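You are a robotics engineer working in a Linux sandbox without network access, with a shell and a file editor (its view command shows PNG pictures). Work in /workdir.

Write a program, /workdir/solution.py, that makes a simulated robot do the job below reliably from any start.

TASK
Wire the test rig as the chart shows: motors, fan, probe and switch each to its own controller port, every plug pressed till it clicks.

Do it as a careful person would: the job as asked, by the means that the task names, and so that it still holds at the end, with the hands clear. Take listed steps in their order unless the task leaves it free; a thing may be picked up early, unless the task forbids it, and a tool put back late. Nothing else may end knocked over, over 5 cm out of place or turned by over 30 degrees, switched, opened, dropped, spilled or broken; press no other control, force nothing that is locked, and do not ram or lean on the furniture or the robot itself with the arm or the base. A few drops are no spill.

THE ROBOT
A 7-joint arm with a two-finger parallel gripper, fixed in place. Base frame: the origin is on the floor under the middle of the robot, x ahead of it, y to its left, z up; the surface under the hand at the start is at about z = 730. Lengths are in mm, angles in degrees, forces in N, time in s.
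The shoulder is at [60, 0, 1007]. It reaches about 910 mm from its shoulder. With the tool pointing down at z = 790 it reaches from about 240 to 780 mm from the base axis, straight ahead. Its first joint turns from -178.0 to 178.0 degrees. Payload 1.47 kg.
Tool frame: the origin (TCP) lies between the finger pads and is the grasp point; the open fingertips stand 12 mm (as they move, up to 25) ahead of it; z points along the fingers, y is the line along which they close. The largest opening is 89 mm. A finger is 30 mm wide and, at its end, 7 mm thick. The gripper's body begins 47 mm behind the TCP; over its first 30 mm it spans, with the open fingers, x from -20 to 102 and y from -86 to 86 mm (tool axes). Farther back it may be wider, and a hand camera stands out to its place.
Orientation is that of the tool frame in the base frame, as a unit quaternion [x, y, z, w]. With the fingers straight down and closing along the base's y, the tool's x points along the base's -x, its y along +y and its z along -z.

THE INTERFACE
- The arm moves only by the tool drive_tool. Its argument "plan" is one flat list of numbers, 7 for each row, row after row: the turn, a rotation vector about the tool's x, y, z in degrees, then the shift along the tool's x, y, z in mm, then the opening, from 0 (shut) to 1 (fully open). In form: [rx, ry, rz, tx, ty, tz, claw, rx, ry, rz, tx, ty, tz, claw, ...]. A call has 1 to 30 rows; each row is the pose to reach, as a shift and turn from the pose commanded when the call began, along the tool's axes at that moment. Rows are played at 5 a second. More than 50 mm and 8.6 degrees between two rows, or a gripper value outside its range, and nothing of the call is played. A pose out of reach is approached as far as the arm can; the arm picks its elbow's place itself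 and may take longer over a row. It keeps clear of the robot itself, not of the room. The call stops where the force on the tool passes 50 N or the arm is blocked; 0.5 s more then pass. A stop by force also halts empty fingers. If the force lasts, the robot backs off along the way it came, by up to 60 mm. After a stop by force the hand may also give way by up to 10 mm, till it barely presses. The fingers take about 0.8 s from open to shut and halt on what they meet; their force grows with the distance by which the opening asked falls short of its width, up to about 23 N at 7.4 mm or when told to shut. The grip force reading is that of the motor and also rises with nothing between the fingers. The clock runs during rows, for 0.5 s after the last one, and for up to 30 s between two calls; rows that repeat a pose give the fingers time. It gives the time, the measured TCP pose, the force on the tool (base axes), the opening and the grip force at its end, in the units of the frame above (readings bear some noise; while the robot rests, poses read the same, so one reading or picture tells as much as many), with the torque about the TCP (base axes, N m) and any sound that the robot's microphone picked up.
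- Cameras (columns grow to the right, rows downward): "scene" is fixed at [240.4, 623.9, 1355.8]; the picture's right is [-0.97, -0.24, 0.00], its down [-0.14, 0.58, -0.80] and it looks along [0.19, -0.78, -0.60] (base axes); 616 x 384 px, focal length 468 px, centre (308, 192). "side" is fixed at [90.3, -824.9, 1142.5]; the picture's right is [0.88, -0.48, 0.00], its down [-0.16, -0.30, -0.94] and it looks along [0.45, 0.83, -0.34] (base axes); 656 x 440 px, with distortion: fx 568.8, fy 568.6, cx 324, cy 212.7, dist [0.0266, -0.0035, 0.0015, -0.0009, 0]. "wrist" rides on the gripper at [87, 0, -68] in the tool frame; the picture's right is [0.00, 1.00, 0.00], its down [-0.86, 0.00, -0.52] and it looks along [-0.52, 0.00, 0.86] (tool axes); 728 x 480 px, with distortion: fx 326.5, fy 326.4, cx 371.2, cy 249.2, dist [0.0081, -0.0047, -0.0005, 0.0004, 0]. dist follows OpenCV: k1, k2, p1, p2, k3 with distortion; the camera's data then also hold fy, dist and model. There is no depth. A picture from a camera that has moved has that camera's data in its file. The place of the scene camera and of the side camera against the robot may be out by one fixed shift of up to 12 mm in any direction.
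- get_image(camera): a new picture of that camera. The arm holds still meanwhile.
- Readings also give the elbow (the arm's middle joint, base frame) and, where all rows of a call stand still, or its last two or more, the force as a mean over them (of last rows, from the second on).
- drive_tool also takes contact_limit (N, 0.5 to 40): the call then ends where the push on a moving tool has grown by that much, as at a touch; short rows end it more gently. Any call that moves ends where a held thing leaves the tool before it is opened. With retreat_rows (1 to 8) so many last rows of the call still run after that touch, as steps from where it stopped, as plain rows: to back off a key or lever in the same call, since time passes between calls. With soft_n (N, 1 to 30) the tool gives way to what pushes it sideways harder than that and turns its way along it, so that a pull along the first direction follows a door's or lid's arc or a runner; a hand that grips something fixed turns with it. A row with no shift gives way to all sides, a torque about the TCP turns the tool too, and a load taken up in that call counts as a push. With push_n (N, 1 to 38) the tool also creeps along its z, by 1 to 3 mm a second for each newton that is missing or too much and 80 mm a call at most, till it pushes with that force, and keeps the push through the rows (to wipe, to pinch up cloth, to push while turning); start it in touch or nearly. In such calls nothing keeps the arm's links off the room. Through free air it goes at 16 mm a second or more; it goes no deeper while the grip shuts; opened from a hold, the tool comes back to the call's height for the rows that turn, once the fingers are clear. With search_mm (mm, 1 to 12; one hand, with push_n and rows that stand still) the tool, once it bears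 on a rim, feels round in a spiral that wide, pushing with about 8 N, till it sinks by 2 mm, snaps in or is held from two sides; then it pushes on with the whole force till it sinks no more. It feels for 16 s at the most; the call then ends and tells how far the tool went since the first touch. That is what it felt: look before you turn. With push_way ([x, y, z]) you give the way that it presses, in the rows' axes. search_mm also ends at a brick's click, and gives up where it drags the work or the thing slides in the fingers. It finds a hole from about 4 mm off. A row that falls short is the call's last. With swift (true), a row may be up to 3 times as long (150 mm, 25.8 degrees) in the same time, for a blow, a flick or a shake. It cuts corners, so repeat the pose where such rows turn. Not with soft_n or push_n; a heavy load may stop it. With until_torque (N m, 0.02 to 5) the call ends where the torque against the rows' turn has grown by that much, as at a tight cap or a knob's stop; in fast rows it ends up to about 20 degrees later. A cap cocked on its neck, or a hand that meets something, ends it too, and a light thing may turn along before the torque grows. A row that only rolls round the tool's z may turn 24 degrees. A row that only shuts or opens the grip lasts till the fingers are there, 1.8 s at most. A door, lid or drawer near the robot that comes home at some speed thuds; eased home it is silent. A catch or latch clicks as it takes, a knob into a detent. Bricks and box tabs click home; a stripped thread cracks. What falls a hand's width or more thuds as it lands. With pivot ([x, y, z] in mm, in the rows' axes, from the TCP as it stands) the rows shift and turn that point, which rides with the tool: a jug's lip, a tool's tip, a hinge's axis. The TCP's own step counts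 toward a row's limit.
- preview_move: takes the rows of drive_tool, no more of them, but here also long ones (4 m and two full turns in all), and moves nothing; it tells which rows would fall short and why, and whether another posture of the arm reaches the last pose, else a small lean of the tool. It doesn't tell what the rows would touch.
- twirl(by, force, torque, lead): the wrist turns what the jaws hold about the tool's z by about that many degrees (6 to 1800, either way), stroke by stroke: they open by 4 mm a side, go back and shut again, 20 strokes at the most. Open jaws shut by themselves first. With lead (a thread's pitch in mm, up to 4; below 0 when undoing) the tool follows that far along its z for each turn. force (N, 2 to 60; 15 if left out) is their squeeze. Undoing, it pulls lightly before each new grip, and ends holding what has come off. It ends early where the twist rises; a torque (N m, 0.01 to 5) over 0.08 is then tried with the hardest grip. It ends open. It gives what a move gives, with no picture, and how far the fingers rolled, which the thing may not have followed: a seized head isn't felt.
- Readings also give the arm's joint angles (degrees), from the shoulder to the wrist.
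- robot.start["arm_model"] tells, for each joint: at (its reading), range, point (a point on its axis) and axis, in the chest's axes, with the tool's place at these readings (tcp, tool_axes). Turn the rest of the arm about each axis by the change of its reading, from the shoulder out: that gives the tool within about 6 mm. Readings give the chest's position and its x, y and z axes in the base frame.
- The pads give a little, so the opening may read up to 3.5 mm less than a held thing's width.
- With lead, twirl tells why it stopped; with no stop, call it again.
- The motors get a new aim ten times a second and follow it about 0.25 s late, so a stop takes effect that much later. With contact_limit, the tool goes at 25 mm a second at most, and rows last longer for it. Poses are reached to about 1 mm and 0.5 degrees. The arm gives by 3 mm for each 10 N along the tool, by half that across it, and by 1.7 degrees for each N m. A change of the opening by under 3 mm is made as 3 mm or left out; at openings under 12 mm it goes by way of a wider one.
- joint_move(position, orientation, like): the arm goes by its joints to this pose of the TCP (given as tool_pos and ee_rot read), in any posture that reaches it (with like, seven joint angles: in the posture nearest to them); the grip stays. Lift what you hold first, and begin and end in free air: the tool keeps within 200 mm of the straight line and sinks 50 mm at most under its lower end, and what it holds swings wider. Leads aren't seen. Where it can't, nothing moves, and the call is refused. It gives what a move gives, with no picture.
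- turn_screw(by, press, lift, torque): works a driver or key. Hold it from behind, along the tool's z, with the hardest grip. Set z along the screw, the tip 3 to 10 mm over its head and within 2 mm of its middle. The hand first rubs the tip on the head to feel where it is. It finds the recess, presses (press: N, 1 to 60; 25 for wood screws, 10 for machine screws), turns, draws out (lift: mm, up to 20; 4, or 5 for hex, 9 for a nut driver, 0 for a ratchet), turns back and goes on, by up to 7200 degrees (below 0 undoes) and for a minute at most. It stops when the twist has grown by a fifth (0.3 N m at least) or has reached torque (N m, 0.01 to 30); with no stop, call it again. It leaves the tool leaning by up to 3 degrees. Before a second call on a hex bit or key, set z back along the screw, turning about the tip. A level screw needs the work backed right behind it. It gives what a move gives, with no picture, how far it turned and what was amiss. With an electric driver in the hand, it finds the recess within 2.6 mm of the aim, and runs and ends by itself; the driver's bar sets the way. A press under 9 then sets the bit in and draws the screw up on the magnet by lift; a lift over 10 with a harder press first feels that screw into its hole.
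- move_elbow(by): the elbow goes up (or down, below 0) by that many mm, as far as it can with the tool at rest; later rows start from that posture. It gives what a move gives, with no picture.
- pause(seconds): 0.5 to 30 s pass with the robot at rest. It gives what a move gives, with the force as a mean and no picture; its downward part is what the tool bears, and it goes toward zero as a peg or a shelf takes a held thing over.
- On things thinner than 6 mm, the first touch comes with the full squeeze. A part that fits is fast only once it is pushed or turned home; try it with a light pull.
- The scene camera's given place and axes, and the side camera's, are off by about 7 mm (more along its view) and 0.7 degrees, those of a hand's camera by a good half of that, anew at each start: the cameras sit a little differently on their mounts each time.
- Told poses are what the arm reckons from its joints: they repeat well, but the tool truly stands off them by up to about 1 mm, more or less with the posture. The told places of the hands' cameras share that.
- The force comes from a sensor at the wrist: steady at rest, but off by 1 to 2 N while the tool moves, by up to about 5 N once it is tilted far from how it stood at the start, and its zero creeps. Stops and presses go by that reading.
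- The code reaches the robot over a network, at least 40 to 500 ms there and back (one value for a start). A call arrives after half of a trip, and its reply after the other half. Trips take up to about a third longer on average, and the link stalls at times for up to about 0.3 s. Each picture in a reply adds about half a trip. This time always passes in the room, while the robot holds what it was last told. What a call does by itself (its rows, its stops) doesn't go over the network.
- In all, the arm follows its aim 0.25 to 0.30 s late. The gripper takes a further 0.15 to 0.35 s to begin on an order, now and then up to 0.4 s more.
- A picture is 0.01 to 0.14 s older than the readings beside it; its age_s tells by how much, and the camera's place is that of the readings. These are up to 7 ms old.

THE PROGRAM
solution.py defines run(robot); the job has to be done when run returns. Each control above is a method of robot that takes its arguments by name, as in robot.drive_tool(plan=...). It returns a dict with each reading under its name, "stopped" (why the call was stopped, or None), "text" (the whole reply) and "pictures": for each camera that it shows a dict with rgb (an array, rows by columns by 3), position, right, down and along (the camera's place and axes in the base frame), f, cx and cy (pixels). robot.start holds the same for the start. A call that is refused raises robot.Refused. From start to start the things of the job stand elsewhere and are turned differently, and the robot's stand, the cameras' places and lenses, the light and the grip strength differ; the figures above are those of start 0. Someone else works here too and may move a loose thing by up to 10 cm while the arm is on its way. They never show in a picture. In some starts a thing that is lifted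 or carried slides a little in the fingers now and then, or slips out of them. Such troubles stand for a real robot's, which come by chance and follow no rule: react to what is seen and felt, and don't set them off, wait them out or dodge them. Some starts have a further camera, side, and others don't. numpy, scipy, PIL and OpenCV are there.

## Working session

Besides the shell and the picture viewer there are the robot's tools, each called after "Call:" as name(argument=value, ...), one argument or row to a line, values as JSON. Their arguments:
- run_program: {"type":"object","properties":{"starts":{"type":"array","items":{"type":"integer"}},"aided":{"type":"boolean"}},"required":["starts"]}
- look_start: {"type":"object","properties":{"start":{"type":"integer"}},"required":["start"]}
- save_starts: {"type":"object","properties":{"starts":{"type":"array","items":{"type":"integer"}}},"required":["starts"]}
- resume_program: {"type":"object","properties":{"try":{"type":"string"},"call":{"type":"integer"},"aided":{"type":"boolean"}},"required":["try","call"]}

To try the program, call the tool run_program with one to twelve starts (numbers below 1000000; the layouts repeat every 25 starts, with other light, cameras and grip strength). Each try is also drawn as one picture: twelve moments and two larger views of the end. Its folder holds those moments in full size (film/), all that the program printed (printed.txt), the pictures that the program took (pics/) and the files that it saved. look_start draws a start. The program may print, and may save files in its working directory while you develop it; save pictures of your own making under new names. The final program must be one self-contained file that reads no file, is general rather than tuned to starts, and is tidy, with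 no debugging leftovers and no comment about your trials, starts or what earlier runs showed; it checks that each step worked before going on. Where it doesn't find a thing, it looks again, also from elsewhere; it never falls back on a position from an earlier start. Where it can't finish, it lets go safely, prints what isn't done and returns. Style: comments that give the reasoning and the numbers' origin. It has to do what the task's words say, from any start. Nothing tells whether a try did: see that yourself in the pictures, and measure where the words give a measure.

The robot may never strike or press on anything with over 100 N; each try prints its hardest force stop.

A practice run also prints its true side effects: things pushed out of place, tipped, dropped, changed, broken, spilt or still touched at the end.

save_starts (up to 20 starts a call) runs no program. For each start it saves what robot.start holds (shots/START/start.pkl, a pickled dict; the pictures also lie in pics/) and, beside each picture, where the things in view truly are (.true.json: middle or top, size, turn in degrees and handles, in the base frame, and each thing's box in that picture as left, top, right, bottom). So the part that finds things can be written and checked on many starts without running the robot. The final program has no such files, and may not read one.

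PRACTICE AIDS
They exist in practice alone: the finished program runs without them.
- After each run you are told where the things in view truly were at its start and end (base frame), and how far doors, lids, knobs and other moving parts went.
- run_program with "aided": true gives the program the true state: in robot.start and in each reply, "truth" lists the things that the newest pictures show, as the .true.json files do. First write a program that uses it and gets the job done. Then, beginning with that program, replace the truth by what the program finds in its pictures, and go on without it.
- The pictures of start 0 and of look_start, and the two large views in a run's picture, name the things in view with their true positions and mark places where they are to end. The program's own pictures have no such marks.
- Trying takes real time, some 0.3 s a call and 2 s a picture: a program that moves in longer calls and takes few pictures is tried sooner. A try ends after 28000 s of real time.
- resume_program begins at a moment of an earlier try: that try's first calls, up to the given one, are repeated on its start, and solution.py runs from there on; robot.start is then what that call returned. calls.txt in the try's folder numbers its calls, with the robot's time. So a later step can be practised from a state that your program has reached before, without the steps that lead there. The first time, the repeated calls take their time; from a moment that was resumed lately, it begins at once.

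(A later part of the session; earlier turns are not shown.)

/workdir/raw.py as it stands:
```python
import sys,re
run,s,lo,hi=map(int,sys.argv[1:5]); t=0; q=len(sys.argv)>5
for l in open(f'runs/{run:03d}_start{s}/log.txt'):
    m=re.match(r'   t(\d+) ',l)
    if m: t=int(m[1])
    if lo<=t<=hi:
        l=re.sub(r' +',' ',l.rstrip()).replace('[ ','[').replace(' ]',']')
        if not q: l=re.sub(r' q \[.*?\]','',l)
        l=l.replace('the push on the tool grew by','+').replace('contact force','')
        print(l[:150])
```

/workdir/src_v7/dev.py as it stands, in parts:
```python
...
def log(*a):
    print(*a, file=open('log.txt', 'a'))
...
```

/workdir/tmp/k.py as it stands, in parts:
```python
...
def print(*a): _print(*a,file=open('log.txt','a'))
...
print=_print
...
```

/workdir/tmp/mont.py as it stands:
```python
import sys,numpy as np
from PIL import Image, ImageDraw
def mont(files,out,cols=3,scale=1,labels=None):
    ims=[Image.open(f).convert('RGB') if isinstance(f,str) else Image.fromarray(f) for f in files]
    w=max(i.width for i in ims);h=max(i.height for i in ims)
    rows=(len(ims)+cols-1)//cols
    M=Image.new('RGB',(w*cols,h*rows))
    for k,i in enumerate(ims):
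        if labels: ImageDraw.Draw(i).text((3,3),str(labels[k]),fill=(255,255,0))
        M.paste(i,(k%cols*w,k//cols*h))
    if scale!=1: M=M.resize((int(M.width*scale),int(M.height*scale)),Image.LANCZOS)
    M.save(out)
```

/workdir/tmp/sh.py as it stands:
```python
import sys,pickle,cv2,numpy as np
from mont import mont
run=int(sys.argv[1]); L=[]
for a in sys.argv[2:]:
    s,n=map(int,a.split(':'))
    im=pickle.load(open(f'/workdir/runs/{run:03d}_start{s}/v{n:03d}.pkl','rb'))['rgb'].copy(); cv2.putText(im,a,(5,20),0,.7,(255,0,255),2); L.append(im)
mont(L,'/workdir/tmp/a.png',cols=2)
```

Call:
run_program(
  starts=[76,79,80,84,85,88,90,92,93,95,96,97],
)

```text
start 76: the program ran to its end; ended at 2065 s after 1110 calls; force stops 0; side effects: none; picture: runs/028_start76/film.png
truly, at the start (base frame, mm): black motor lead middle [666.0, 197.0, 732.0]; motor lead plug middle [553.0, 202.0, 735.0], turned -82.0 degrees; motor lead plug middle [560.0, 159.0, 735.0], turned -82.0 degrees; red fan lead middle [384.0, -56.0, 732.0]; fan lead plug middle [370.0, 155.0, 735.0], turned -176.0 degrees; fan lead plug middle [398.0, -267.0, 735.0], turned 4.0 degrees; black motor lead middle [461.0, -134.0, 734.0]; motor lead plug middle [396.0, 68.0, 735.0], turned -162.0 degrees; motor lead plug middle [525.0, -335.0, 737.0], turned 19.0 degrees; blue probe lead middle [520.0, -81.0, 732.0]; probe lead plug middle [520.0, 131.0, 735.0], turned -180.0 degrees; probe lead plug middle [520.0, -293.0, 735.0], turned 0.0 degrees; black motor lead middle [680.0, -396.0, 732.0]; motor lead plug middle [594.0, -323.0, 735.0], turned -119.0 degrees; motor lead plug middle [572.0, -361.0, 735.0], turned -119.0 degrees; yellow switch lead middle [461.0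, -45.0, 733.0]
truly, at the end (base frame, mm): black motor lead middle [639.0, -55.0, 811.0]; motor lead plug middle [598.0, 15.0, 778.0], turned -91.0 degrees; motor lead plug middle [720.0, -37.0, 799.0], turned 90.0 degrees; red fan lead middle [682.0, 20.0, 787.0]; fan lead plug middle [598.0, -81.0, 778.0], turned -91.0 degrees; fan lead plug middle [721.0, 19.0, 772.0], turned -90.0 degrees; black motor lead middle [677.0, 54.0, 792.0]; motor lead plug middle [598.0, -49.0, 777.0], turned -90.0 degrees; motor lead plug middle [720.0, 75.0, 800.0], turned -90.0 degrees; blue probe lead middle [654.0, -145.0, 780.0]; probe lead plug middle [720.0, -93.0, 771.0], turned -90.0 degrees; probe lead plug middle [598.0, -145.0, 778.0], turned -89.0 degrees; black motor lead middle [627.0, -130.0, 806.0]; motor lead plug middle [598.0, -17.0, 778.0], turned -91.0 degrees; motor lead plug middle [720.0, -149.0, 800.0], turned -90.0 degrees; yellow switch lead middle [645.0, -168.0, 782.0]
12 ssssssssssss loose 0

start 79: the program ran to its end; ended at 1850 s after 1016 calls; force stops 0; side effects: none; picture: runs/028_start79/film.png
truly, at the start (base frame, mm): black motor lead middle [632.0, 277.0, 732.0]; motor lead plug middle [522.0, 305.0, 735.0], turned -93.0 degrees; motor lead plug middle [520.0, 261.0, 735.0], turned -93.0 degrees; red fan lead middle [335.0, -12.0, 732.0]; fan lead plug middle [332.0, 200.0, 735.0], turned -179.0 degrees; fan lead plug middle [339.0, -223.0, 735.0], turned 1.0 degrees; black motor lead middle [383.0, 10.0, 732.0]; motor lead plug middle [384.0, 221.0, 735.0], turned 180.0 degrees; motor lead plug middle [382.0, -202.0, 735.0], turned 0.0 degrees; blue probe lead middle [440.0, -16.0, 732.0]; probe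 lead plug middle [462.0, 195.0, 735.0], turned 174.0 degrees; probe lead plug middle [418.0, -226.0, 735.0], turned -6.0 degrees; black motor lead middle [621.0, -215.0, 732.0]; motor lead plug middle [510.0, -193.0, 735.0], turned -90.0 degrees; motor lead plug middle [510.0, -237.0, 735.0], turned -90.0 degrees; yellow switch lead middle [416.0, 67.0, 732.0]
truly, at the end (base frame, mm): black motor lead middle [628.0, 76.0, 792.0]; motor lead plug middle [548.0, 115.0, 777.0], turned -90.0 degrees; motor lead plug middle [670.0, 63.0, 799.0], turned 90.0 degrees; red fan lead middle [664.0, 34.0, 803.0]; fan lead plug middle [670.0, 119.0, 772.0], turned -90.0 degrees; fan lead plug middle [548.0, 19.0, 778.0], turned -90.0 degrees; black motor lead middle [624.0, 159.0, 798.0]; motor lead plug middle [548.0, 51.0, 778.0], turned -90.0 degrees; motor lead plug middle [670.0, 175.0, 799.0], turned -90.0 degrees; blue probe lead middle [607.0, -43.0, 777.0]; probe lead plug middle [670.0, 7.0, 771.0], turned -90.0 degrees; probe lead plug middle [548.0, -45.0, 778.0], turned -90.0 degrees; black motor lead middle [630.0, 10.0, 813.0]; motor lead plug middle [548.0, 83.0, 778.0], turned -91.0 degrees; motor lead plug middle [670.0, -49.0, 799.0], turned 90.0 degrees; yellow switch lead middle [595.0, -67.0, 775.0]
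12 ssssssssssss loose 0

start 80: the program ran to its end; ended at 1714 s after 907 calls; force stops 0; side effects: none; picture: runs/028_start80/film.png
truly, at the start (base frame, mm): black motor lead middle [694.0, 296.0, 732.0]; motor lead plug middle [596.0, 344.0, 735.0], turned -113.0 degrees; motor lead plug middle [579.0, 303.0, 735.0], turned -113.0 degrees; red fan lead middle [382.0, 69.0, 732.0]; fan lead plug middle [382.0, 281.0, 735.0], turned -180.0 degrees; fan lead plug middle [383.0, -142.0, 735.0], turned 0.0 degrees; black motor lead middle [451.0, -10.0, 732.0]; motor lead plug middle [417.0, 198.0, 735.0], turned -170.0 degrees; motor lead plug middle [487.0, -218.0, 735.0], turned 10.0 degrees; blue probe lead middle [510.0, 44.0, 732.0]; probe lead plug middle [504.0, 255.0, 735.0], turned -178.0 degrees; probe lead plug middle [517.0, -168.0, 735.0], turned 2.0 degrees; black motor lead middle [679.0, -217.0, 732.0]; motor lead plug middle [600.0, -136.0, 735.0], turned -124.0 degrees; motor lead plug middle [575.0, -172.0, 735.0], turned -124.0 degrees; yellow switch lead middle [446.0, 130.0, 733.0]
truly, at the end (base frame, mm): black motor lead middle [684.0, 131.0, 786.0]; motor lead plug middle [598.0, 165.0, 777.0], turned -90.0 degrees; motor lead plug middle [721.0, 113.0, 800.0], turned 90.0 degrees; red fan lead middle [719.0, 87.0, 812.0]; fan lead plug middle [720.0, 169.0, 772.0], turned -90.0 degrees; fan lead plug middle [598.0, 69.0, 778.0], turned -90.0 degrees; black motor lead middle [679.0, 207.0, 794.0]; motor lead plug middle [598.0, 101.0, 777.0], turned -90.0 degrees; motor lead plug middle [720.0, 225.0, 800.0], turned -90.0 degrees; blue probe lead middle [655.0, 28.0, 772.0]; probe lead plug middle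 [720.0, 57.0, 771.0], turned -90.0 degrees; probe lead plug middle [598.0, 5.0, 778.0], turned -90.0 degrees; black motor lead middle [635.0, 24.0, 822.0]; motor lead plug middle [598.0, 133.0, 778.0], turned -90.0 degrees; motor lead plug middle [721.0, 1.0, 800.0], turned -90.0 degrees; yellow switch lead middle [640.0, -19.0, 793.0]
12 ssssssssssss loose 0

start 84: the program ran to its end; ended at 1810 s after 997 calls; force stops 0; side effects: none; picture: runs/028_start84/film.png
truly, at the start (base frame, mm): black motor lead middle [750.0, 236.0, 732.0]; motor lead plug middle [637.0, 241.0, 735.0], turned -81.0 degrees; motor lead plug middle [643.0, 197.0, 735.0], turned -81.0 degrees; red fan lead middle [392.0, 43.0, 732.0]; fan lead plug middle [387.0, 255.0, 735.0], turned -179.0 degrees; fan lead plug middle [396.0, -168.0, 735.0], turned 1.0 degrees; black motor lead middle [435.0, -111.0, 732.0]; motor lead plug middle [416.0, 100.0, 735.0], turned -175.0 degrees; motor lead plug middle [453.0, -322.0, 735.0], turned 5.0 degrees; blue probe lead middle [523.0, 21.0, 732.0]; probe lead plug middle [528.0, 233.0, 735.0], turned 179.0 degrees; probe lead plug middle [518.0, -190.0, 735.0], turned -1.0 degrees; black motor lead middle [734.0, -224.0, 732.0]; motor lead plug middle [619.0, -240.0, 735.0], turned -62.0 degrees; motor lead plug middle [640.0, -279.0, 735.0], turned -62.0 degrees; yellow switch lead middle [476.0, -1.0, 732.0]
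truly, at the end (base frame, mm): black motor lead middle [682.0, 19.0, 787.0]; motor lead plug middle [598.0, 65.0, 778.0], turned -90.0 degrees; motor lead plug middle [720.0, 13.0, 800.0], turned 90.0 degrees; red fan lead middle [718.0, -13.0, 826.0]; fan lead plug middle [720.0, 69.0, 772.0], turned -90.0 degrees; fan lead plug middle [598.0, -31.0, 778.0], turned -90.0 degrees; black motor lead middle [681.0, 106.0, 794.0]; motor lead plug middle [598.0, 1.0, 778.0], turned -90.0 degrees; motor lead plug middle [721.0, 125.0, 800.0], turned -90.0 degrees; blue probe lead middle [706.0, -117.0, 788.0]; probe lead plug middle [720.0, -43.0, 772.0], turned -90.0 degrees; probe lead plug middle [599.0, -95.0, 778.0], turned -90.0 degrees; black motor lead middle [624.0, -68.0, 818.0]; motor lead plug middle [598.0, 33.0, 778.0], turned -91.0 degrees; motor lead plug middle [720.0, -98.0, 800.0], turned 90.0 degrees; yellow switch lead middle [645.0, -119.0, 791.0]
12 ssssssssssss loose 0

start 85: the program ran to its end; ended at 1791 s after 1029 calls; force stops 0; side effects: none; picture: runs/028_start85/film.png
truly, at the start (base frame, mm): black motor lead middle [644.0, 297.0, 732.0]; motor lead plug middle [545.0, 345.0, 735.0], turned -110.0 degrees; motor lead plug middle [529.0, 304.0, 735.0], turned -110.0 degrees; red fan lead middle [405.0, 17.0, 732.0]; fan lead plug middle [378.0, 227.0, 735.0], turned -169.0 degrees; fan lead plug middle [417.0, -194.0, 735.0], turned 2.0 degrees; black motor lead middle [368.0, 56.0, 732.0]; motor lead plug middle [363.0, 268.0, 735.0], turned -179.0 degrees; motor lead plug middle [372.0, -155.0, 735.0], turned 1.0 degrees; blue probe lead middle [453.0, 31.0, 732.0]; probe lead plug middle [456.0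, 242.0, 735.0], turned 179.0 degrees; probe lead plug middle [450.0, -181.0, 735.0], turned -1.0 degrees; black motor lead middle [619.0, -220.0, 732.0]; motor lead plug middle [533.0, -147.0, 735.0], turned -119.0 degrees; motor lead plug middle [512.0, -186.0, 735.0], turned -119.0 degrees; yellow switch lead middle [421.0, 96.0, 732.0]
truly, at the end (base frame, mm): black motor lead middle [626.0, 110.0, 805.0]; motor lead plug middle [548.0, 165.0, 778.0], turned -90.0 degrees; motor lead plug middle [671.0, 113.0, 800.0], turned 90.0 degrees; red fan lead middle [618.0, 96.0, 793.0]; fan lead plug middle [671.0, 169.0, 772.0], turned -90.0 degrees; fan lead plug middle [548.0, 69.0, 778.0], turned -88.0 degrees; black motor lead middle [665.0, 131.0, 815.0]; motor lead plug middle [548.0, 101.0, 778.0], turned -90.0 degrees; motor lead plug middle [670.0, 225.0, 800.0], turned -90.0 degrees; blue probe lead middle [609.0, 8.0, 777.0]; probe lead plug middle [670.0, 57.0, 772.0], turned -90.0 degrees; probe lead plug middle [548.0, 5.0, 778.0], turned -89.0 degrees; black motor lead middle [645.0, 76.0, 805.0]; motor lead plug middle [548.0, 133.0, 777.0], turned -90.0 degrees; motor lead plug middle [670.0, 2.0, 800.0], turned 90.0 degrees; yellow switch lead middle [602.0, -18.0, 775.0]
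12 ssssssssssss loose 0

start 88: the program ran to its end; ended at 2395 s after 1239 calls; force stops 0; side effects: none; picture: runs/028_start88/film.png
truly, at the start (base frame, mm): black motor lead middle [652.0, 240.0, 732.0]; motor lead plug middle [539.0, 249.0, 735.0], turned -83.0 degrees; motor lead plug middle [545.0, 206.0, 735.0], turned -83.0 degrees; red fan lead middle [236.0, -25.0, 732.0]; fan lead plug middle [234.0, 187.0, 735.0], turned -180.0 degrees; fan lead plug middle [237.0, -236.0, 735.0], turned 0.0 degrees; black motor lead middle [284.0, 8.0, 732.0]; motor lead plug middle [292.0, 219.0, 735.0], turned 178.0 degrees; motor lead plug middle [278.0, -203.0, 735.0], turned -2.0 degrees; blue probe lead middle [336.0, -85.0, 733.0]; probe lead plug middle [364.0, 124.0, 735.0], turned 174.0 degrees; probe lead plug middle [316.0, -296.0, 735.0], turned -2.0 degrees; black motor lead middle [559.0, -348.0, 732.0]; motor lead plug middle [482.0, -265.0, 735.0], turned -126.0 degrees; motor lead plug middle [456.0, -301.0, 735.0], turned -126.0 degrees; yellow switch lead middle [332.0, -102.0, 732.0]
truly, at the end (base frame, mm): black motor lead middle [533.0, -1.0, 792.0]; motor lead plug middle [570.0, 13.0, 799.0], turned -89.0 degrees; motor lead plug middle [448.0, 65.0, 777.0], turned -90.0 degrees; red fan lead middle [465.0, 113.0, 769.0]; fan lead plug middle [570.0, 70.0, 772.0], turned -90.0 degrees; fan lead plug middle [344.0, 4.0, 739.0], turned -61.0 degrees; black motor lead middle [557.0, 27.0, 807.0]; motor lead plug middle [570.0, 125.0, 799.0], turned -90.0 degrees; motor lead plug middle [448.0, 1.0, 778.0], turned -90.0 degrees; blue probe lead middle [501.0, -76.0, 774.0]; probe lead plug middle [570.0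, -43.0, 772.0], turned -89.0 degrees; probe lead plug middle [448.0, -95.0, 778.0], turned -89.0 degrees; black motor lead middle [473.0, -62.0, 811.0]; motor lead plug middle [448.0, 34.0, 778.0], turned -90.0 degrees; motor lead plug middle [570.0, -99.0, 799.0], turned 90.0 degrees; yellow switch lead middle [488.0, -117.0, 779.0]
12 ssssspsssssss loose 1

start 90: the program ran to its end; ended at 1717 s after 941 calls; force stops 0; side effects: none; picture: runs/028_start90/film.png
truly, at the start (base frame, mm): black motor lead middle [681.0, 308.0, 732.0]; motor lead plug middle [589.0, 345.0, 735.0], turned -122.0 degrees; motor lead plug middle [566.0, 307.0, 735.0], turned -122.0 degrees; red fan lead middle [332.0, 136.0, 732.0]; fan lead plug middle [338.0, 346.0, 735.0], turned 180.0 degrees; fan lead plug middle [319.0, -73.0, 735.0], turned -5.0 degrees; black motor lead middle [354.0, 45.0, 733.0]; motor lead plug middle [371.0, 255.0, 735.0], turned 176.0 degrees; motor lead plug middle [333.0, -164.0, 735.0], turned -5.0 degrees; blue probe lead middle [452.0, 11.0, 732.0]; probe lead plug middle [471.0, 221.0, 735.0], turned 176.0 degrees; probe lead plug middle [424.0, -198.0, 735.0], turned -3.0 degrees; black motor lead middle [612.0, -201.0, 732.0]; motor lead plug middle [514.0, -144.0, 735.0], turned -108.0 degrees; motor lead plug middle [500.0, -186.0, 735.0], turned -108.0 degrees; yellow switch lead middle [435.0, -37.0, 733.0]
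truly, at the end (base frame, mm): black motor lead middle [618.0, 106.0, 801.0]; motor lead plug middle [548.0, 165.0, 778.0], turned -89.0 degrees; motor lead plug middle [670.0, 113.0, 799.0], turned 90.0 degrees; red fan lead middle [671.0, 86.0, 817.0]; fan lead plug middle [671.0, 169.0, 772.0], turned -90.0 degrees; fan lead plug middle [549.0, 69.0, 778.0], turned -90.0 degrees; black motor lead middle [667.0, 160.0, 797.0]; motor lead plug middle [548.0, 101.0, 777.0], turned -90.0 degrees; motor lead plug middle [670.0, 225.0, 799.0], turned -90.0 degrees; blue probe lead middle [605.0, 6.0, 778.0]; probe lead plug middle [670.0, 57.0, 772.0], turned -90.0 degrees; probe lead plug middle [548.0, 5.0, 778.0], turned -89.0 degrees; black motor lead middle [640.0, 75.0, 807.0]; motor lead plug middle [548.0, 133.0, 777.0], turned -90.0 degrees; motor lead plug middle [669.0, 1.0, 800.0], turned 89.0 degrees; yellow switch lead middle [665.0, 25.0, 803.0]
12 ssssssssssss loose 0

start 92: the program ran to its end; ended at 1780 s after 1008 calls; force stops 0; side effects: none; picture: runs/028_start92/film.png
truly, at the start (base frame, mm): black motor lead middle [553.0, 275.0, 732.0]; motor lead plug middle [445.0, 309.0, 735.0], turned -96.0 degrees; motor lead plug middle [440.0, 265.0, 735.0], turned -96.0 degrees; red fan lead middle [250.0, -58.0, 732.0]; fan lead plug middle [189.0, 145.0, 735.0], turned -158.0 degrees; fan lead plug middle [288.0, -266.0, 735.0], turned 10.0 degrees; black motor lead middle [259.0, 61.0, 732.0]; motor lead plug middle [228.0, 271.0, 735.0], turned -171.0 degrees; motor lead plug middle [293.0, -147.0, 735.0], turned 10.0 degrees; blue probe lead middle [358.0, 11.0, 733.0]; probe lead plug middle [349.0, 222.0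, 735.0], turned -170.0 degrees; probe lead plug middle [358.0, -201.0, 735.0], turned 0.0 degrees; black motor lead middle [632.0, -222.0, 732.0]; motor lead plug middle [526.0, -184.0, 735.0], turned -99.0 degrees; motor lead plug middle [519.0, -227.0, 735.0], turned -99.0 degrees; yellow switch lead middle [345.0, 59.0, 732.0]
truly, at the end (base frame, mm): black motor lead middle [529.0, 74.0, 791.0]; motor lead plug middle [448.0, 114.0, 778.0], turned -90.0 degrees; motor lead plug middle [570.0, 63.0, 799.0], turned 90.0 degrees; red fan lead middle [530.0, 119.0, 783.0]; fan lead plug middle [448.0, 19.0, 778.0], turned -90.0 degrees; fan lead plug middle [571.0, 119.0, 772.0], turned -90.0 degrees; black motor lead middle [562.0, 110.0, 798.0]; motor lead plug middle [448.0, 51.0, 778.0], turned -90.0 degrees; motor lead plug middle [570.0, 175.0, 800.0], turned -90.0 degrees; blue probe lead middle [502.0, -27.0, 774.0]; probe lead plug middle [571.0, 7.0, 772.0], turned -90.0 degrees; probe lead plug middle [448.0, -45.0, 778.0], turned -88.0 degrees; black motor lead middle [532.0, 10.0, 795.0]; motor lead plug middle [448.0, 83.0, 778.0], turned -90.0 degrees; motor lead plug middle [570.0, -49.0, 799.0], turned 90.0 degrees; yellow switch lead middle [540.0, -101.0, 785.0]
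12 ssssssssssss loose 0

start 93: the program ran to its end; ended at 2175 s after 994 calls; force stops 0; side effects: none; picture: runs/028_start93/film.png
truly, at the start (base frame, mm): black motor lead middle [736.0, 265.0, 732.0]; motor lead plug middle [626.0, 295.0, 735.0], turned -94.0 degrees; motor lead plug middle [623.0, 251.0, 735.0], turned -94.0 degrees; red fan lead middle [393.0, 6.0, 732.0]; fan lead plug middle [388.0, 218.0, 735.0], turned -179.0 degrees; fan lead plug middle [398.0, -205.0, 735.0], turned 1.0 degrees; black motor lead middle [437.0, -37.0, 732.0]; motor lead plug middle [410.0, 172.0, 735.0], turned -173.0 degrees; motor lead plug middle [464.0, -247.0, 735.0], turned 7.0 degrees; blue probe lead middle [507.0, -43.0, 732.0]; probe lead plug middle [505.0, 169.0, 735.0], turned -179.0 degrees; probe lead plug middle [510.0, -254.0, 735.0], turned 1.0 degrees; black motor lead middle [760.0, -261.0, 732.0]; motor lead plug middle [654.0, -220.0, 735.0], turned -100.0 degrees; motor lead plug middle [647.0, -263.0, 735.0], turned -100.0 degrees; yellow switch lead middle [450.0, 66.0, 732.0]
truly, at the end (base frame, mm): black motor lead middle [678.0, 78.0, 791.0]; motor lead plug middle [598.0, 115.0, 777.0], turned -90.0 degrees; motor lead plug middle [720.0, 63.0, 799.0], turned 91.0 degrees; red fan lead middle [718.0, 42.0, 807.0]; fan lead plug middle [719.0, 119.0, 772.0], turned -90.0 degrees; fan lead plug middle [598.0, 19.0, 778.0], turned -90.0 degrees; black motor lead middle [661.0, 77.0, 816.0]; motor lead plug middle [598.0, 51.0, 777.0], turned -90.0 degrees; motor lead plug middle [720.0, 175.0, 799.0], turned -90.0 degrees; blue probe lead middle [648.0, -25.0, 781.0]; probe lead plug middle [720.0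, 7.0, 772.0], turned -90.0 degrees; probe lead plug middle [598.0, -45.0, 778.0], turned -90.0 degrees; black motor lead middle [665.0, -2.0, 797.0]; motor lead plug middle [598.0, 83.0, 777.0], turned -91.0 degrees; motor lead plug middle [720.0, -49.0, 799.0], turned 90.0 degrees; yellow switch lead middle [647.0, -66.0, 775.0]
12 ssssssssssss loose 0

start 95: the program ran to its end; ended at 1745 s after 1067 calls; force stops 0; side effects: none; picture: runs/028_start95/film.png
truly, at the start (base frame, mm): black motor lead middle [597.0, 275.0, 732.0]; motor lead plug middle [485.0, 290.0, 735.0], turned -86.0 degrees; motor lead plug middle [487.0, 246.0, 735.0], turned -86.0 degrees; red fan lead middle [237.0, 43.0, 732.0]; fan lead plug middle [226.0, 255.0, 735.0], turned -177.0 degrees; fan lead plug middle [248.0, -168.0, 735.0], turned 3.0 degrees; black motor lead middle [289.0, -3.0, 732.0]; motor lead plug middle [285.0, 208.0, 735.0], turned -179.0 degrees; motor lead plug middle [293.0, -215.0, 735.0], turned 1.0 degrees; blue probe lead middle [372.0, 7.0, 732.0]; probe lead plug middle [356.0, 217.0, 735.0], turned -176.0 degrees; probe lead plug middle [388.0, -204.0, 735.0], turned 4.0 degrees; black motor lead middle [580.0, -230.0, 732.0]; motor lead plug middle [470.0, -205.0, 735.0], turned -92.0 degrees; motor lead plug middle [469.0, -249.0, 735.0], turned -92.0 degrees; yellow switch lead middle [311.0, 53.0, 732.0]
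truly, at the end (base frame, mm): black motor lead middle [530.0, 72.0, 791.0]; motor lead plug middle [448.0, 114.0, 779.0], turned -90.0 degrees; motor lead plug middle [570.0, 63.0, 799.0], turned 90.0 degrees; red fan lead middle [563.0, 39.0, 800.0]; fan lead plug middle [570.0, 119.0, 772.0], turned -90.0 degrees; fan lead plug middle [449.0, 19.0, 779.0], turned -91.0 degrees; black motor lead middle [532.0, 159.0, 793.0]; motor lead plug middle [448.0, 51.0, 778.0], turned -90.0 degrees; motor lead plug middle [570.0, 175.0, 800.0], turned -90.0 degrees; blue probe lead middle [503.0, -25.0, 775.0]; probe lead plug middle [570.0, 7.0, 771.0], turned -90.0 degrees; probe lead plug middle [448.0, -46.0, 779.0], turned -88.0 degrees; black motor lead middle [527.0, 5.0, 795.0]; motor lead plug middle [448.0, 83.0, 778.0], turned -90.0 degrees; motor lead plug middle [570.0, -49.0, 799.0], turned 90.0 degrees; yellow switch lead middle [483.0, -58.0, 781.0]
12 ssssssssssss loose 0

start 96: the program ran to its end; ended at 1824 s after 1118 calls; force stops 0; side effects: none; picture: runs/028_start96/film.png
truly, at the start (base frame, mm): black motor lead middle [726.0, 327.0, 732.0]; motor lead plug middle [615.0, 348.0, 735.0], turned -90.0 degrees; motor lead plug middle [615.0, 304.0, 735.0], turned -90.0 degrees; red fan lead middle [276.0, 68.0, 732.0]; fan lead plug middle [282.0, 279.0, 735.0], turned 178.0 degrees; fan lead plug middle [270.0, -144.0, 735.0], turned -2.0 degrees; black motor lead middle [335.0, 44.0, 732.0]; motor lead plug middle [319.0, 255.0, 735.0], turned -174.0 degrees; motor lead plug middle [339.0, -167.0, 735.0], turned 0.0 degrees; blue probe lead middle [417.0, 40.0, 732.0]; probe lead plug middle [398.0, 251.0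, 735.0], turned -175.0 degrees; probe lead plug middle [436.0, -170.0, 735.0], turned 5.0 degrees; black motor lead middle [723.0, -126.0, 732.0]; motor lead plug middle [611.0, -111.0, 735.0], turned -86.0 degrees; motor lead plug middle [614.0, -155.0, 735.0], turned -86.0 degrees; yellow switch lead middle [370.0, 144.0, 732.0]
truly, at the end (base frame, mm): black motor lead middle [595.0, 159.0, 809.0]; motor lead plug middle [498.0, 165.0, 777.0], turned -90.0 degrees; motor lead plug middle [620.0, 113.0, 799.0], turned 90.0 degrees; red fan lead middle [580.0, 168.0, 785.0]; fan lead plug middle [498.0, 69.0, 778.0], turned -90.0 degrees; fan lead plug middle [620.0, 169.0, 772.0], turned -90.0 degrees; black motor lead middle [588.0, 203.0, 798.0]; motor lead plug middle [498.0, 101.0, 777.0], turned -90.0 degrees; motor lead plug middle [620.0, 225.0, 799.0], turned -90.0 degrees; blue probe lead middle [554.0, 24.0, 776.0]; probe lead plug middle [620.0, 57.0, 772.0], turned -90.0 degrees; probe lead plug middle [498.0, 5.0, 778.0], turned -89.0 degrees; black motor lead middle [592.0, 76.0, 807.0]; motor lead plug middle [498.0, 133.0, 777.0], turned -90.0 degrees; motor lead plug middle [620.0, 1.0, 799.0], turned 90.0 degrees; yellow switch lead middle [581.0, -13.0, 784.0]
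Trouble: no plug could be brought home in the socket at (0, -48, 40).
Not wired: end switch.
10 sssssssssppsss loose 0

start 97: the program ran to its end; ended at 1598 s after 951 calls; force stops 0; side effects: none; picture: runs/028_start97/film.png
truly, at the start (base frame, mm): black motor lead middle [686.0, 284.0, 732.0]; motor lead plug middle [575.0, 309.0, 735.0], turned -92.0 degrees; motor lead plug middle [574.0, 265.0, 735.0], turned -92.0 degrees; red fan lead middle [392.0, 75.0, 732.0]; fan lead plug middle [395.0, 287.0, 735.0], turned 179.0 degrees; fan lead plug middle [390.0, -136.0, 735.0], turned -1.0 degrees; black motor lead middle [491.0, -81.0, 732.0]; motor lead plug middle [425.0, 119.0, 735.0], turned -163.0 degrees; motor lead plug middle [542.0, -283.0, 735.0], turned 6.0 degrees; blue probe lead middle [516.0, -36.0, 733.0]; probe lead plug middle [516.0, 175.0, 735.0], turned -175.0 degrees; probe lead plug middle [487.0, -243.0, 735.0], turned -11.0 degrees; black motor lead middle [791.0, -205.0, 732.0]; motor lead plug middle [701.0, -173.0, 735.0], turned -86.0 degrees; motor lead plug middle [704.0, -217.0, 735.0], turned -86.0 degrees; yellow switch lead middle [457.0, 88.0, 733.0]
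truly, at the end (base frame, mm): black motor lead middle [686.0, 69.0, 805.0]; motor lead plug middle [598.0, 115.0, 777.0], turned -90.0 degrees; motor lead plug middle [720.0, 63.0, 799.0], turned 89.0 degrees; red fan lead middle [717.0, 36.0, 809.0]; fan lead plug middle [720.0, 119.0, 772.0], turned -90.0 degrees; fan lead plug middle [598.0, 19.0, 778.0], turned -90.0 degrees; black motor lead middle [676.0, 157.0, 797.0]; motor lead plug middle [598.0, 51.0, 777.0], turned -90.0 degrees; motor lead plug middle [720.0, 175.0, 799.0], turned -89.0 degrees; blue probe lead middle [650.0, -26.0, 774.0]; probe lead plug middle [721.0, 7.0, 772.0], turned -90.0 degrees; probe lead plug middle [598.0, -45.0, 778.0], turned -89.0 degrees; black motor lead middle [699.0, 2.0, 798.0]; motor lead plug middle [598.0, 83.0, 777.0], turned -90.0 degrees; motor lead plug middle [720.0, -49.0, 799.0], turned -90.0 degrees; yellow switch lead middle [626.0, -65.0, 772.0]
12 ssssssssssss loose 0
```

```bash
cd /workdir; cat > evs.sh <<'E'
r=$1; shift; for s in "$@"; do echo "== $s"; python ev.py $r $s | sed 's/ PICK / P /g; s/ p[0-9]* P [a-z]* y[-0-9]*\( d[-0-9]*\)\?\( r[-0-9]*\)\? \[[-0-9 ]*\] \(port\|dev\) | OK/ ok/g; s/np.float64//g; s/| [0-9]* p[0-9]*  BED gap[^|]*| OK/bed ok/g'; done
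E
bash evs.sh 28 88 96; grep -n "pop" runs/028_start{88,96}/log.txt | cut -c1-220
```

```text
== 88
HEIGHT | 59 ok | 171 p27 LAY blu y119 d4 r1 [-114 185 4] -> -128 [-185 -318 5] | 246 ok | END | 359 ok | HEMMED | 469 p56 LAY yel y112 d-3 [-152 140 4] -> -127 [-185 -293 5] | 542 ok | COOLING | 655 p73 LAY red y-90 d-1 [-211 -221 3] -> -81 [-171 -292 5] | 703 p78 P red y-83 d7 [-171 -292 5] port bed ok | 784 p82 POP | 818 p90 !! red does not show from near | 848 p95 SEEN 0 aaaaaadd 5 | 868 p98 P red y51 d-9 r-37 [-174 -16 8] dev | 903 p100  BED gap 2.5 force 32 open 10.1 -> 10.1 | 904 p101 !! red cannot reach its socket in this grip | HEMMED | 926 p104 LAY red y41 d-12 r-76 [-162 -34 9] along -9 op 30 -> -132 [-204 -244 5] | 946 p106 w10.4 | 990 p109 LAY red y-79 d-8 r89 [-196 -274 6] -> -115 [-126 -292 5] | 1010 p111 w10.1 | 1049 p114 LAY red y-55 d-3 r88 [-119 -319 7] -> -105 [-67 -267 5] | 1074 p116 w10.1 | 1112 p119 P red y-59 d-6 r89 [-54 -285 6] dev | 1146 p121  BED gap 0.6 force 33 open 10.1 -> 10.1 | 1147 p122 !! red cannot reach its socket in this grip | 1166 ok | 1270 p134 SEEN 0 aaaaaad 6 | EXTRUDER | 1288 ok | 1400 p146 SEEN 0 aaaaad 7 | 1414 ok | 1511 p158 SEEN 0 aaaad 8 | GANTRY | 1526 p161 LAY bla y144 d1 r1 [33 -250 4] -> 100 [-128 137 5] | 1604 p168 SEEN 0 aaaaad 8 | 1619 ok | 1711 p180 SEEN 0 aaad 9 | 1726 ok | 1820 p192 SEEN 0 aad 10 | BED | 1835 p195 !! found no way to lay black out+++ | 1936 p216 SEEN 1 aad 10 | 1959 p219 LAY bla y-173 d1 r1 [92 263 4] -> -100 [-128 -162 5] | 2060 p233 SEEN 1 aad 10 | 2083 p236 LAY bla y62 d1 [-39 196 4] along 3 op 24 -> 101 [-168 217 5] | 2139 ok | 2225 p250 SEEN 0 ad 11 | 2237 p253 LAY bla y-98 d-1 [-106 -171 4] -> -127 [-185 -168 5] | 2292 ok | 2386 p267 SEEN 0 d 12
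== 96
HEIGHT | 48 p14 P blu y-85 d2 [-61 -255 4] port | 70 p17 !! blue cannot reach its socket in this grip | 90 ok | 180 p32 LAY blu y121 d5 r2 [-116 189 5] -> -128 [-185 -318 5] | 248 ok | END | 344 ok | 440 ok | COOLING | 538 ok | 625 ok | EXTRUDER | 726 ok | 829 ok | GANTRY | 923 p121 LAY bla y-177 r1 [113 -196 4] along 0 op 24 -> 100 [-128 102 5] | 1017 p131 P bla y107 d-2 r-30 [-133 95 7] port bed ok | 1128 p143 P bla y-98 r17 [28 -282 6] dev | 1159 p145  BED gap 0.8 force 22 open 14.4 -> 13.9 | 1170 p146 POP | OK | 1238 p159 SEEN 1 aa 8 | BED | 1262 p162 LAY bla y180 d-3 r2 [117 218 4] -> -160 [-122 -167 5] | 1342 p169 SEEN 0 aa 8 | 1355 p172 LAY bla y89 d3 r-27 [-63 187 8] along 6 op 30 -> 117 [-166 192 5] | 1375 p174 w16.8 | 1405 ok | 1483 p186 SEEN 0 a 9 | 1494 p189 P bla y-117 d10 r-89 [-126 -167 7] dev | 1519 p191  BED gap 2.5 force 32 open 10.1 -> 10.1 bed ok | SEEN 0 10 | END | 1599 p199 !! a was not seen | SEEN 1 10 | 1631 p211 !! a was not seen | SEEN 2 10 | 1679 p223 !! a was not seen | SEEN 3 10 | 1726 p235 !! a was not seen | SEEN 4 10 | 1784 p247 !! a was not seen | 1804 p247 !! no could be brought home in socket at port | SEEN 0 10
runs/028_start88/log.txt:679:   t784 [510.8 -28.  898.2] F [ 1.3  0.3 -0.1] op 14.0 q [-53 -16  54 149 104  17  35] pop 
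runs/028_start96/log.txt:1207:   t1170 [598.4   1.3 970. ] F [-0.1  0.2  0.2] op 13.9 q [-91 -40  82 126  63  46 137] pop, pop 
```

```bash
cd /workdir; python raw.py 28 88 762 800 q | grep -v press | tail -22; echo;  python raw.py 28 96 1159 1176 q; cd tmp; python sh.py 28 88:82 88:83 96:135 96:146
```

```text
 t775 [427.9 -30.6 800.4] F [0.1 -4.4 7.2] op 14.0 q [-36 3 39 146 147 -5 34] snap
 insertion True (-0.3, 0) 1
SEATED (0, -16, 40) 180
 t778 [427.9 -30.6 800.4] F [0.8 0.3 0.1] op 24.1 q [-36 2 39 146 147 -5 34]
 t779 [427.7 -29.5 800.6] F [1.2 0.3 -0.2] op 24.1 q [-46 2 50 148 139 -5 44]
 t782 [428.4 -30.2 801.4] F [1.2 0.1 -0.3] op 14.0 q [-47 2 52 148 138 -5 45]
travel 1 0
refused [-5.6 -50.5 -1.9 150.4 1. 61.2 -7.4]
 t784 [510.8 -28. 898.2] F [1.3 0.3 -0.1] op 14.0 q [-53 -16 54 149 104 17 35] pop
 t787 [512.5 15.8 980.5] F [0.8 0.1 -0.8] op 14.0 q [-48 -30 43 148 78 39 15]
 t789 [450.4 24.7 1022.8] F [1.1 0.3 -1.] op 14.0 q [-25 -38 19 149 41 48 1]
 t791 [367.9 -34.1 1042.6] F [0.9 0.7 -0.3] op 14.0 q [-18 -51 7 150 11 62 -16]
PIC 83
travel 1 14
refused [-46.7 -23.7 4.8 141.8 34.9 42.3 -64.1]
 t794 [415.4 -118.4 1033.4] F [1.2 0.3 -0.5] op 14.0 q [-17 -38 -6 147 12 49 -32]
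 t796 [422.3 -244. 1011.7] F [1. 0.8 -0.1] op 14.0 q [-16 -26 -23 143 16 37 -50]
PIC 84
travel 1 8
 t800 [422.2 185.8 1011.1] F [0.9 0.5 0.] op 14.0 q [44 -32 -10 148 -35 41 57]
PIC 85
travel 1 9

 t1159 [528.8 -178.3 755.8] F [2.5 -1. 23.2] op 13.9 q [15 44 -15 107 -54 67 146]
 BED gap 0.8 force 22 open 14.4 -> 13.9
 t1160 [527.7 -178.2 755.8] F [4.6 -1.5 11.1] op 13.9 q [14 44 -15 108 -54 66 146]
PIC 146
 band 0.9 0.96
 t1162 [523.3 -177.4 795.4] F [-0.1 0.2 0.2] op 13.9 q [15 38 -16 110 -53 69 142]
 t1163 [526.9 -178.5 800.6] F [-0.7 0.5 0.6] op 13.9 q [26 40 -27 111 -48 64 139]
 t1164 [532.7 -163.4 834.5] F [-1. 0.2 0.9] op 13.9 q [18 22 -27 118 -29 50 117]
 t1166 [538.7 -148.1 860.1] F [-0.5 0. 0.3] op 13.9 q [-22 14 6 119 -4 48 91]
 t1167 [547.1 -127.9 885.2] F [-0.4 -0.1 0.] op 13.9 q [-49 17 25 114 24 58 66]
 t1169 [572.1 -62.2 965.6] F [-1.3 1.5 -11.3] op 13.9 q [-60 -2 46 125 34 44 106]
 t1170 [598.4 1.3 970.] F [-0.1 0.2 0.2] op 13.9 q [-91 -40 82 126 63 46 137] pop, pop
 t1175 [597.8 0.7 864.1] F [-0.5 0.2 0.7] op 13.9 q [-103 -40 102 129 79 34 126]
```

View /workdir/tmp/a.png

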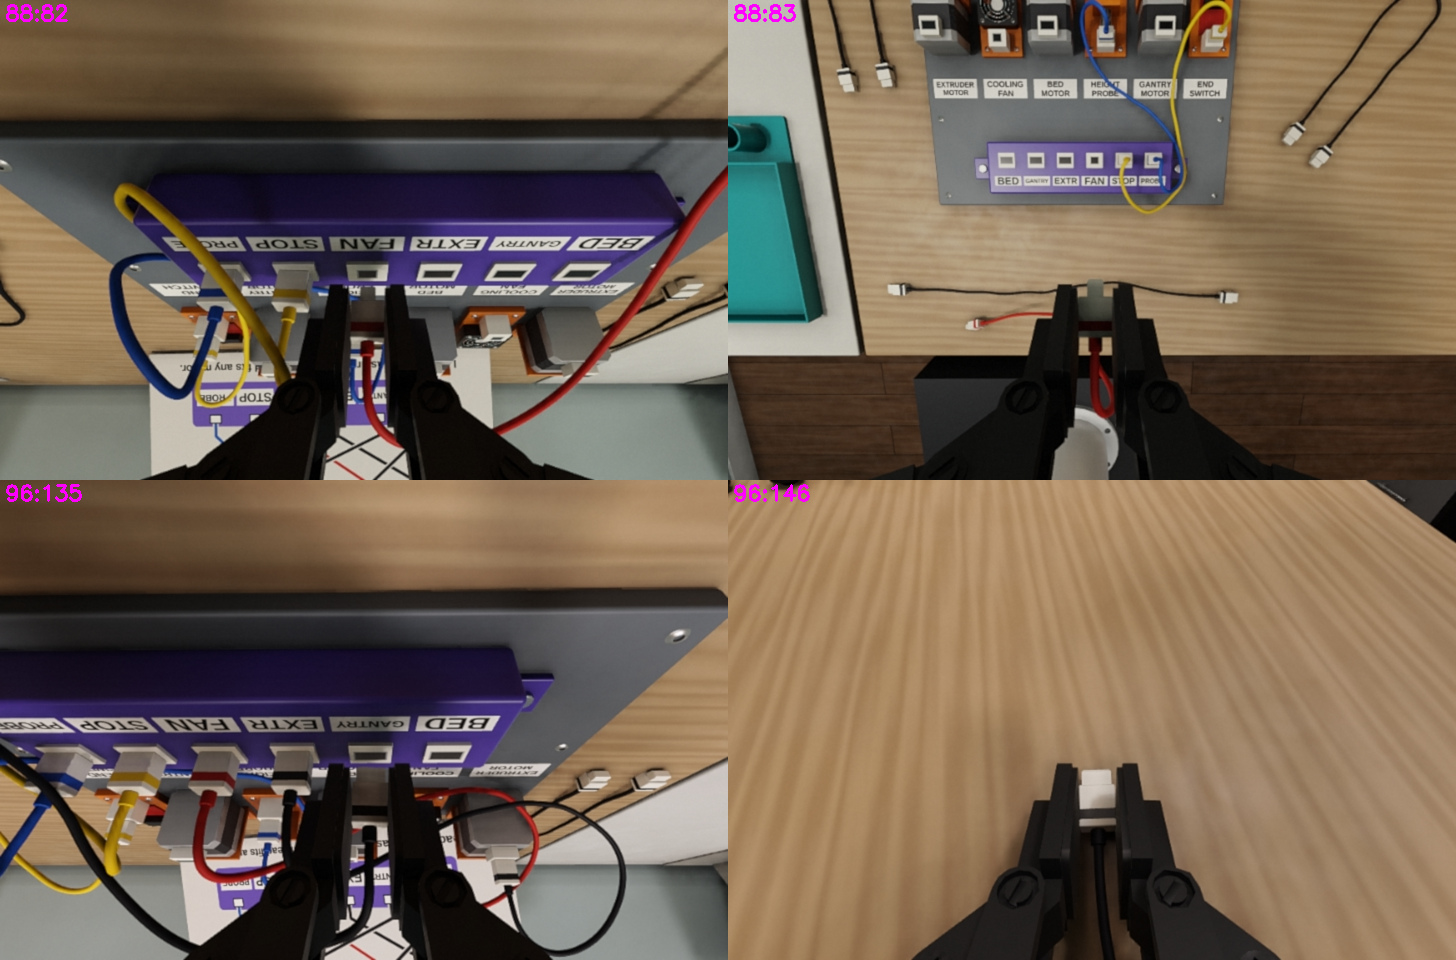

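```bash
cd /workdir/tmp; python sh.py 28 96:136 96:147 96:192 96:194
```

```text
(no output)
```

View /workdir/tmp/a.png

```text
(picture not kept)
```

```bash
cd /workdir; cat > tmp/t75.py <<'E'
import glob,re,numpy as np
# largest force read during the carry of each plug
R=[]
for f in sorted(glob.glob('/workdir/runs/02[1378]_start*/log.txt')):
    cur=None; state=0
    for l in open(f):
        if l.startswith('PICK'):
            m=re.search(r'> \[(.*?)\] \((\d+), (-?\d+)',l); cur=[0,f.split('/')[3],np.array(m[1].split(),float).round()[:2].tolist(),m[2],m[3],'',0]; R.append(cur); state=0
        elif cur and 'band' in l and state in (0,1) : state=1; first=True
        elif cur and ('rig offset' in l or l.startswith('TROUBLE')): state=2
        elif cur and state==1 and (m:=re.match(r'   t(\d+) \[(.*?)\] F \[(.*?)\]',l)):
            p=np.array(m[2].split(),float); F=np.array(m[3].split(),float)
            if p[2]>790 and np.linalg.norm(F)>cur[0]: cur[0]=round(np.linalg.norm(F),1); cur[6]=(m[1],F.tolist())
            if 'pop' in l: cur[5]='POP'
R.sort(key=lambda r:-r[0])
print(len(R),np.percentile([r[0] for r in R],[50,90,95,99]))
for r in R[:14]: print(*r)
print([ (r[1],r[2],r[0],r[5]) for r in R if r[3]!='0' and r[2][0]>-60])
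print([r for r in R if r[5]])
E
python tmp/t75.py; grep -c "pop" runs/02[1378]_start*/log.txt | grep -v ":0"
```

```text
562 [1.35 2.9  3.5  4.1 ]
11.5 028_start96 [28.0, -283.0] 122 -84 POP ('1169', [-1.3, 1.5, -11.3])
9.9 021_start17 [-128.0, -13.0] 122 84 POP ('2232', [-0.7, 7.5, 6.4])
8.1 027_start81 [-177.0, -149.0] 0 -16  ('843', [-8.1, 0.1, 0.3])
4.3 028_start90 [-178.0, -174.0] 122 28  ('1603', [2.5, -0.8, 3.4])
4.1 028_start85 [-127.0, -296.0] 122 84  ('833', [-2.7, 3.0, -0.4])
4.1 028_start90 [-124.0, -283.0] 0 -80  ('289', [2.2, -0.1, 3.5])
4.1 028_start90 [-229.0, -158.0] 0 -16  ('808', [2.2, -0.2, 3.4])
4.0 023_start37 [-238.0, -218.0] 122 84  ('1263', [-1.5, -1.6, 3.3])
4.0 028_start85 [-88.0, -346.0] 122 -140  ('566', [-2.2, 3.3, -0.1])
4.0 028_start85 [-194.0, -180.0] 122 -84  ('1343', [-2.6, 3.0, -0.4])
3.9 028_start85 [-130.0, -278.0] 0 -16  ('672', [-2.8, 2.7, -0.1])
3.8 023_start30 [-128.0, 102.0] 0 48  ('1319', [-2.8, -1.5, 2.0])
3.8 028_start85 [-187.0, -251.0] 122 140  ('1045', [-2.1, 3.1, -0.4])
3.8 028_start85 [-190.0, -168.0] 122 28  ('1713', [-2.3, 3.0, -0.3])
[('028_start96', [28.0, -283.0], np.float64(11.5), 'POP'), ('028_start88', [-57.0, -285.0], np.float64(2.5), ''), ('023_start31', [-51.0, 229.0], np.float64(1.7), ''), ('027_start77', [-50.0, 264.0], np.float64(1.0), ''), ('028_start97', [-45.0, -300.0], np.float64(1.0), ''), ('021_start22', [-45.0, -299.0], np.float64(0.9), ''), ('021_start16', [-37.0, -373.0], 0, ''), ('028_start88', [-54.0, -285.0], 0, '')]
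[[np.float64(11.5), '028_start96', [28.0, -283.0], '122', '-84', 'POP', ('1169', [-1.3, 1.5, -11.3])], [np.float64(9.9), '021_start17', [-128.0, -13.0], '122', '84', 'POP', ('2232', [-0.7, 7.5, 6.4])]]
runs/021_start17/log.txt:2
runs/021_start22/log.txt:2
runs/023_start27/log.txt:3
runs/023_start31/log.txt:1
runs/023_start36/log.txt:1
runs/023_start37/log.txt:1
runs/028_start88/log.txt:1
runs/028_start96/log.txt:1
```

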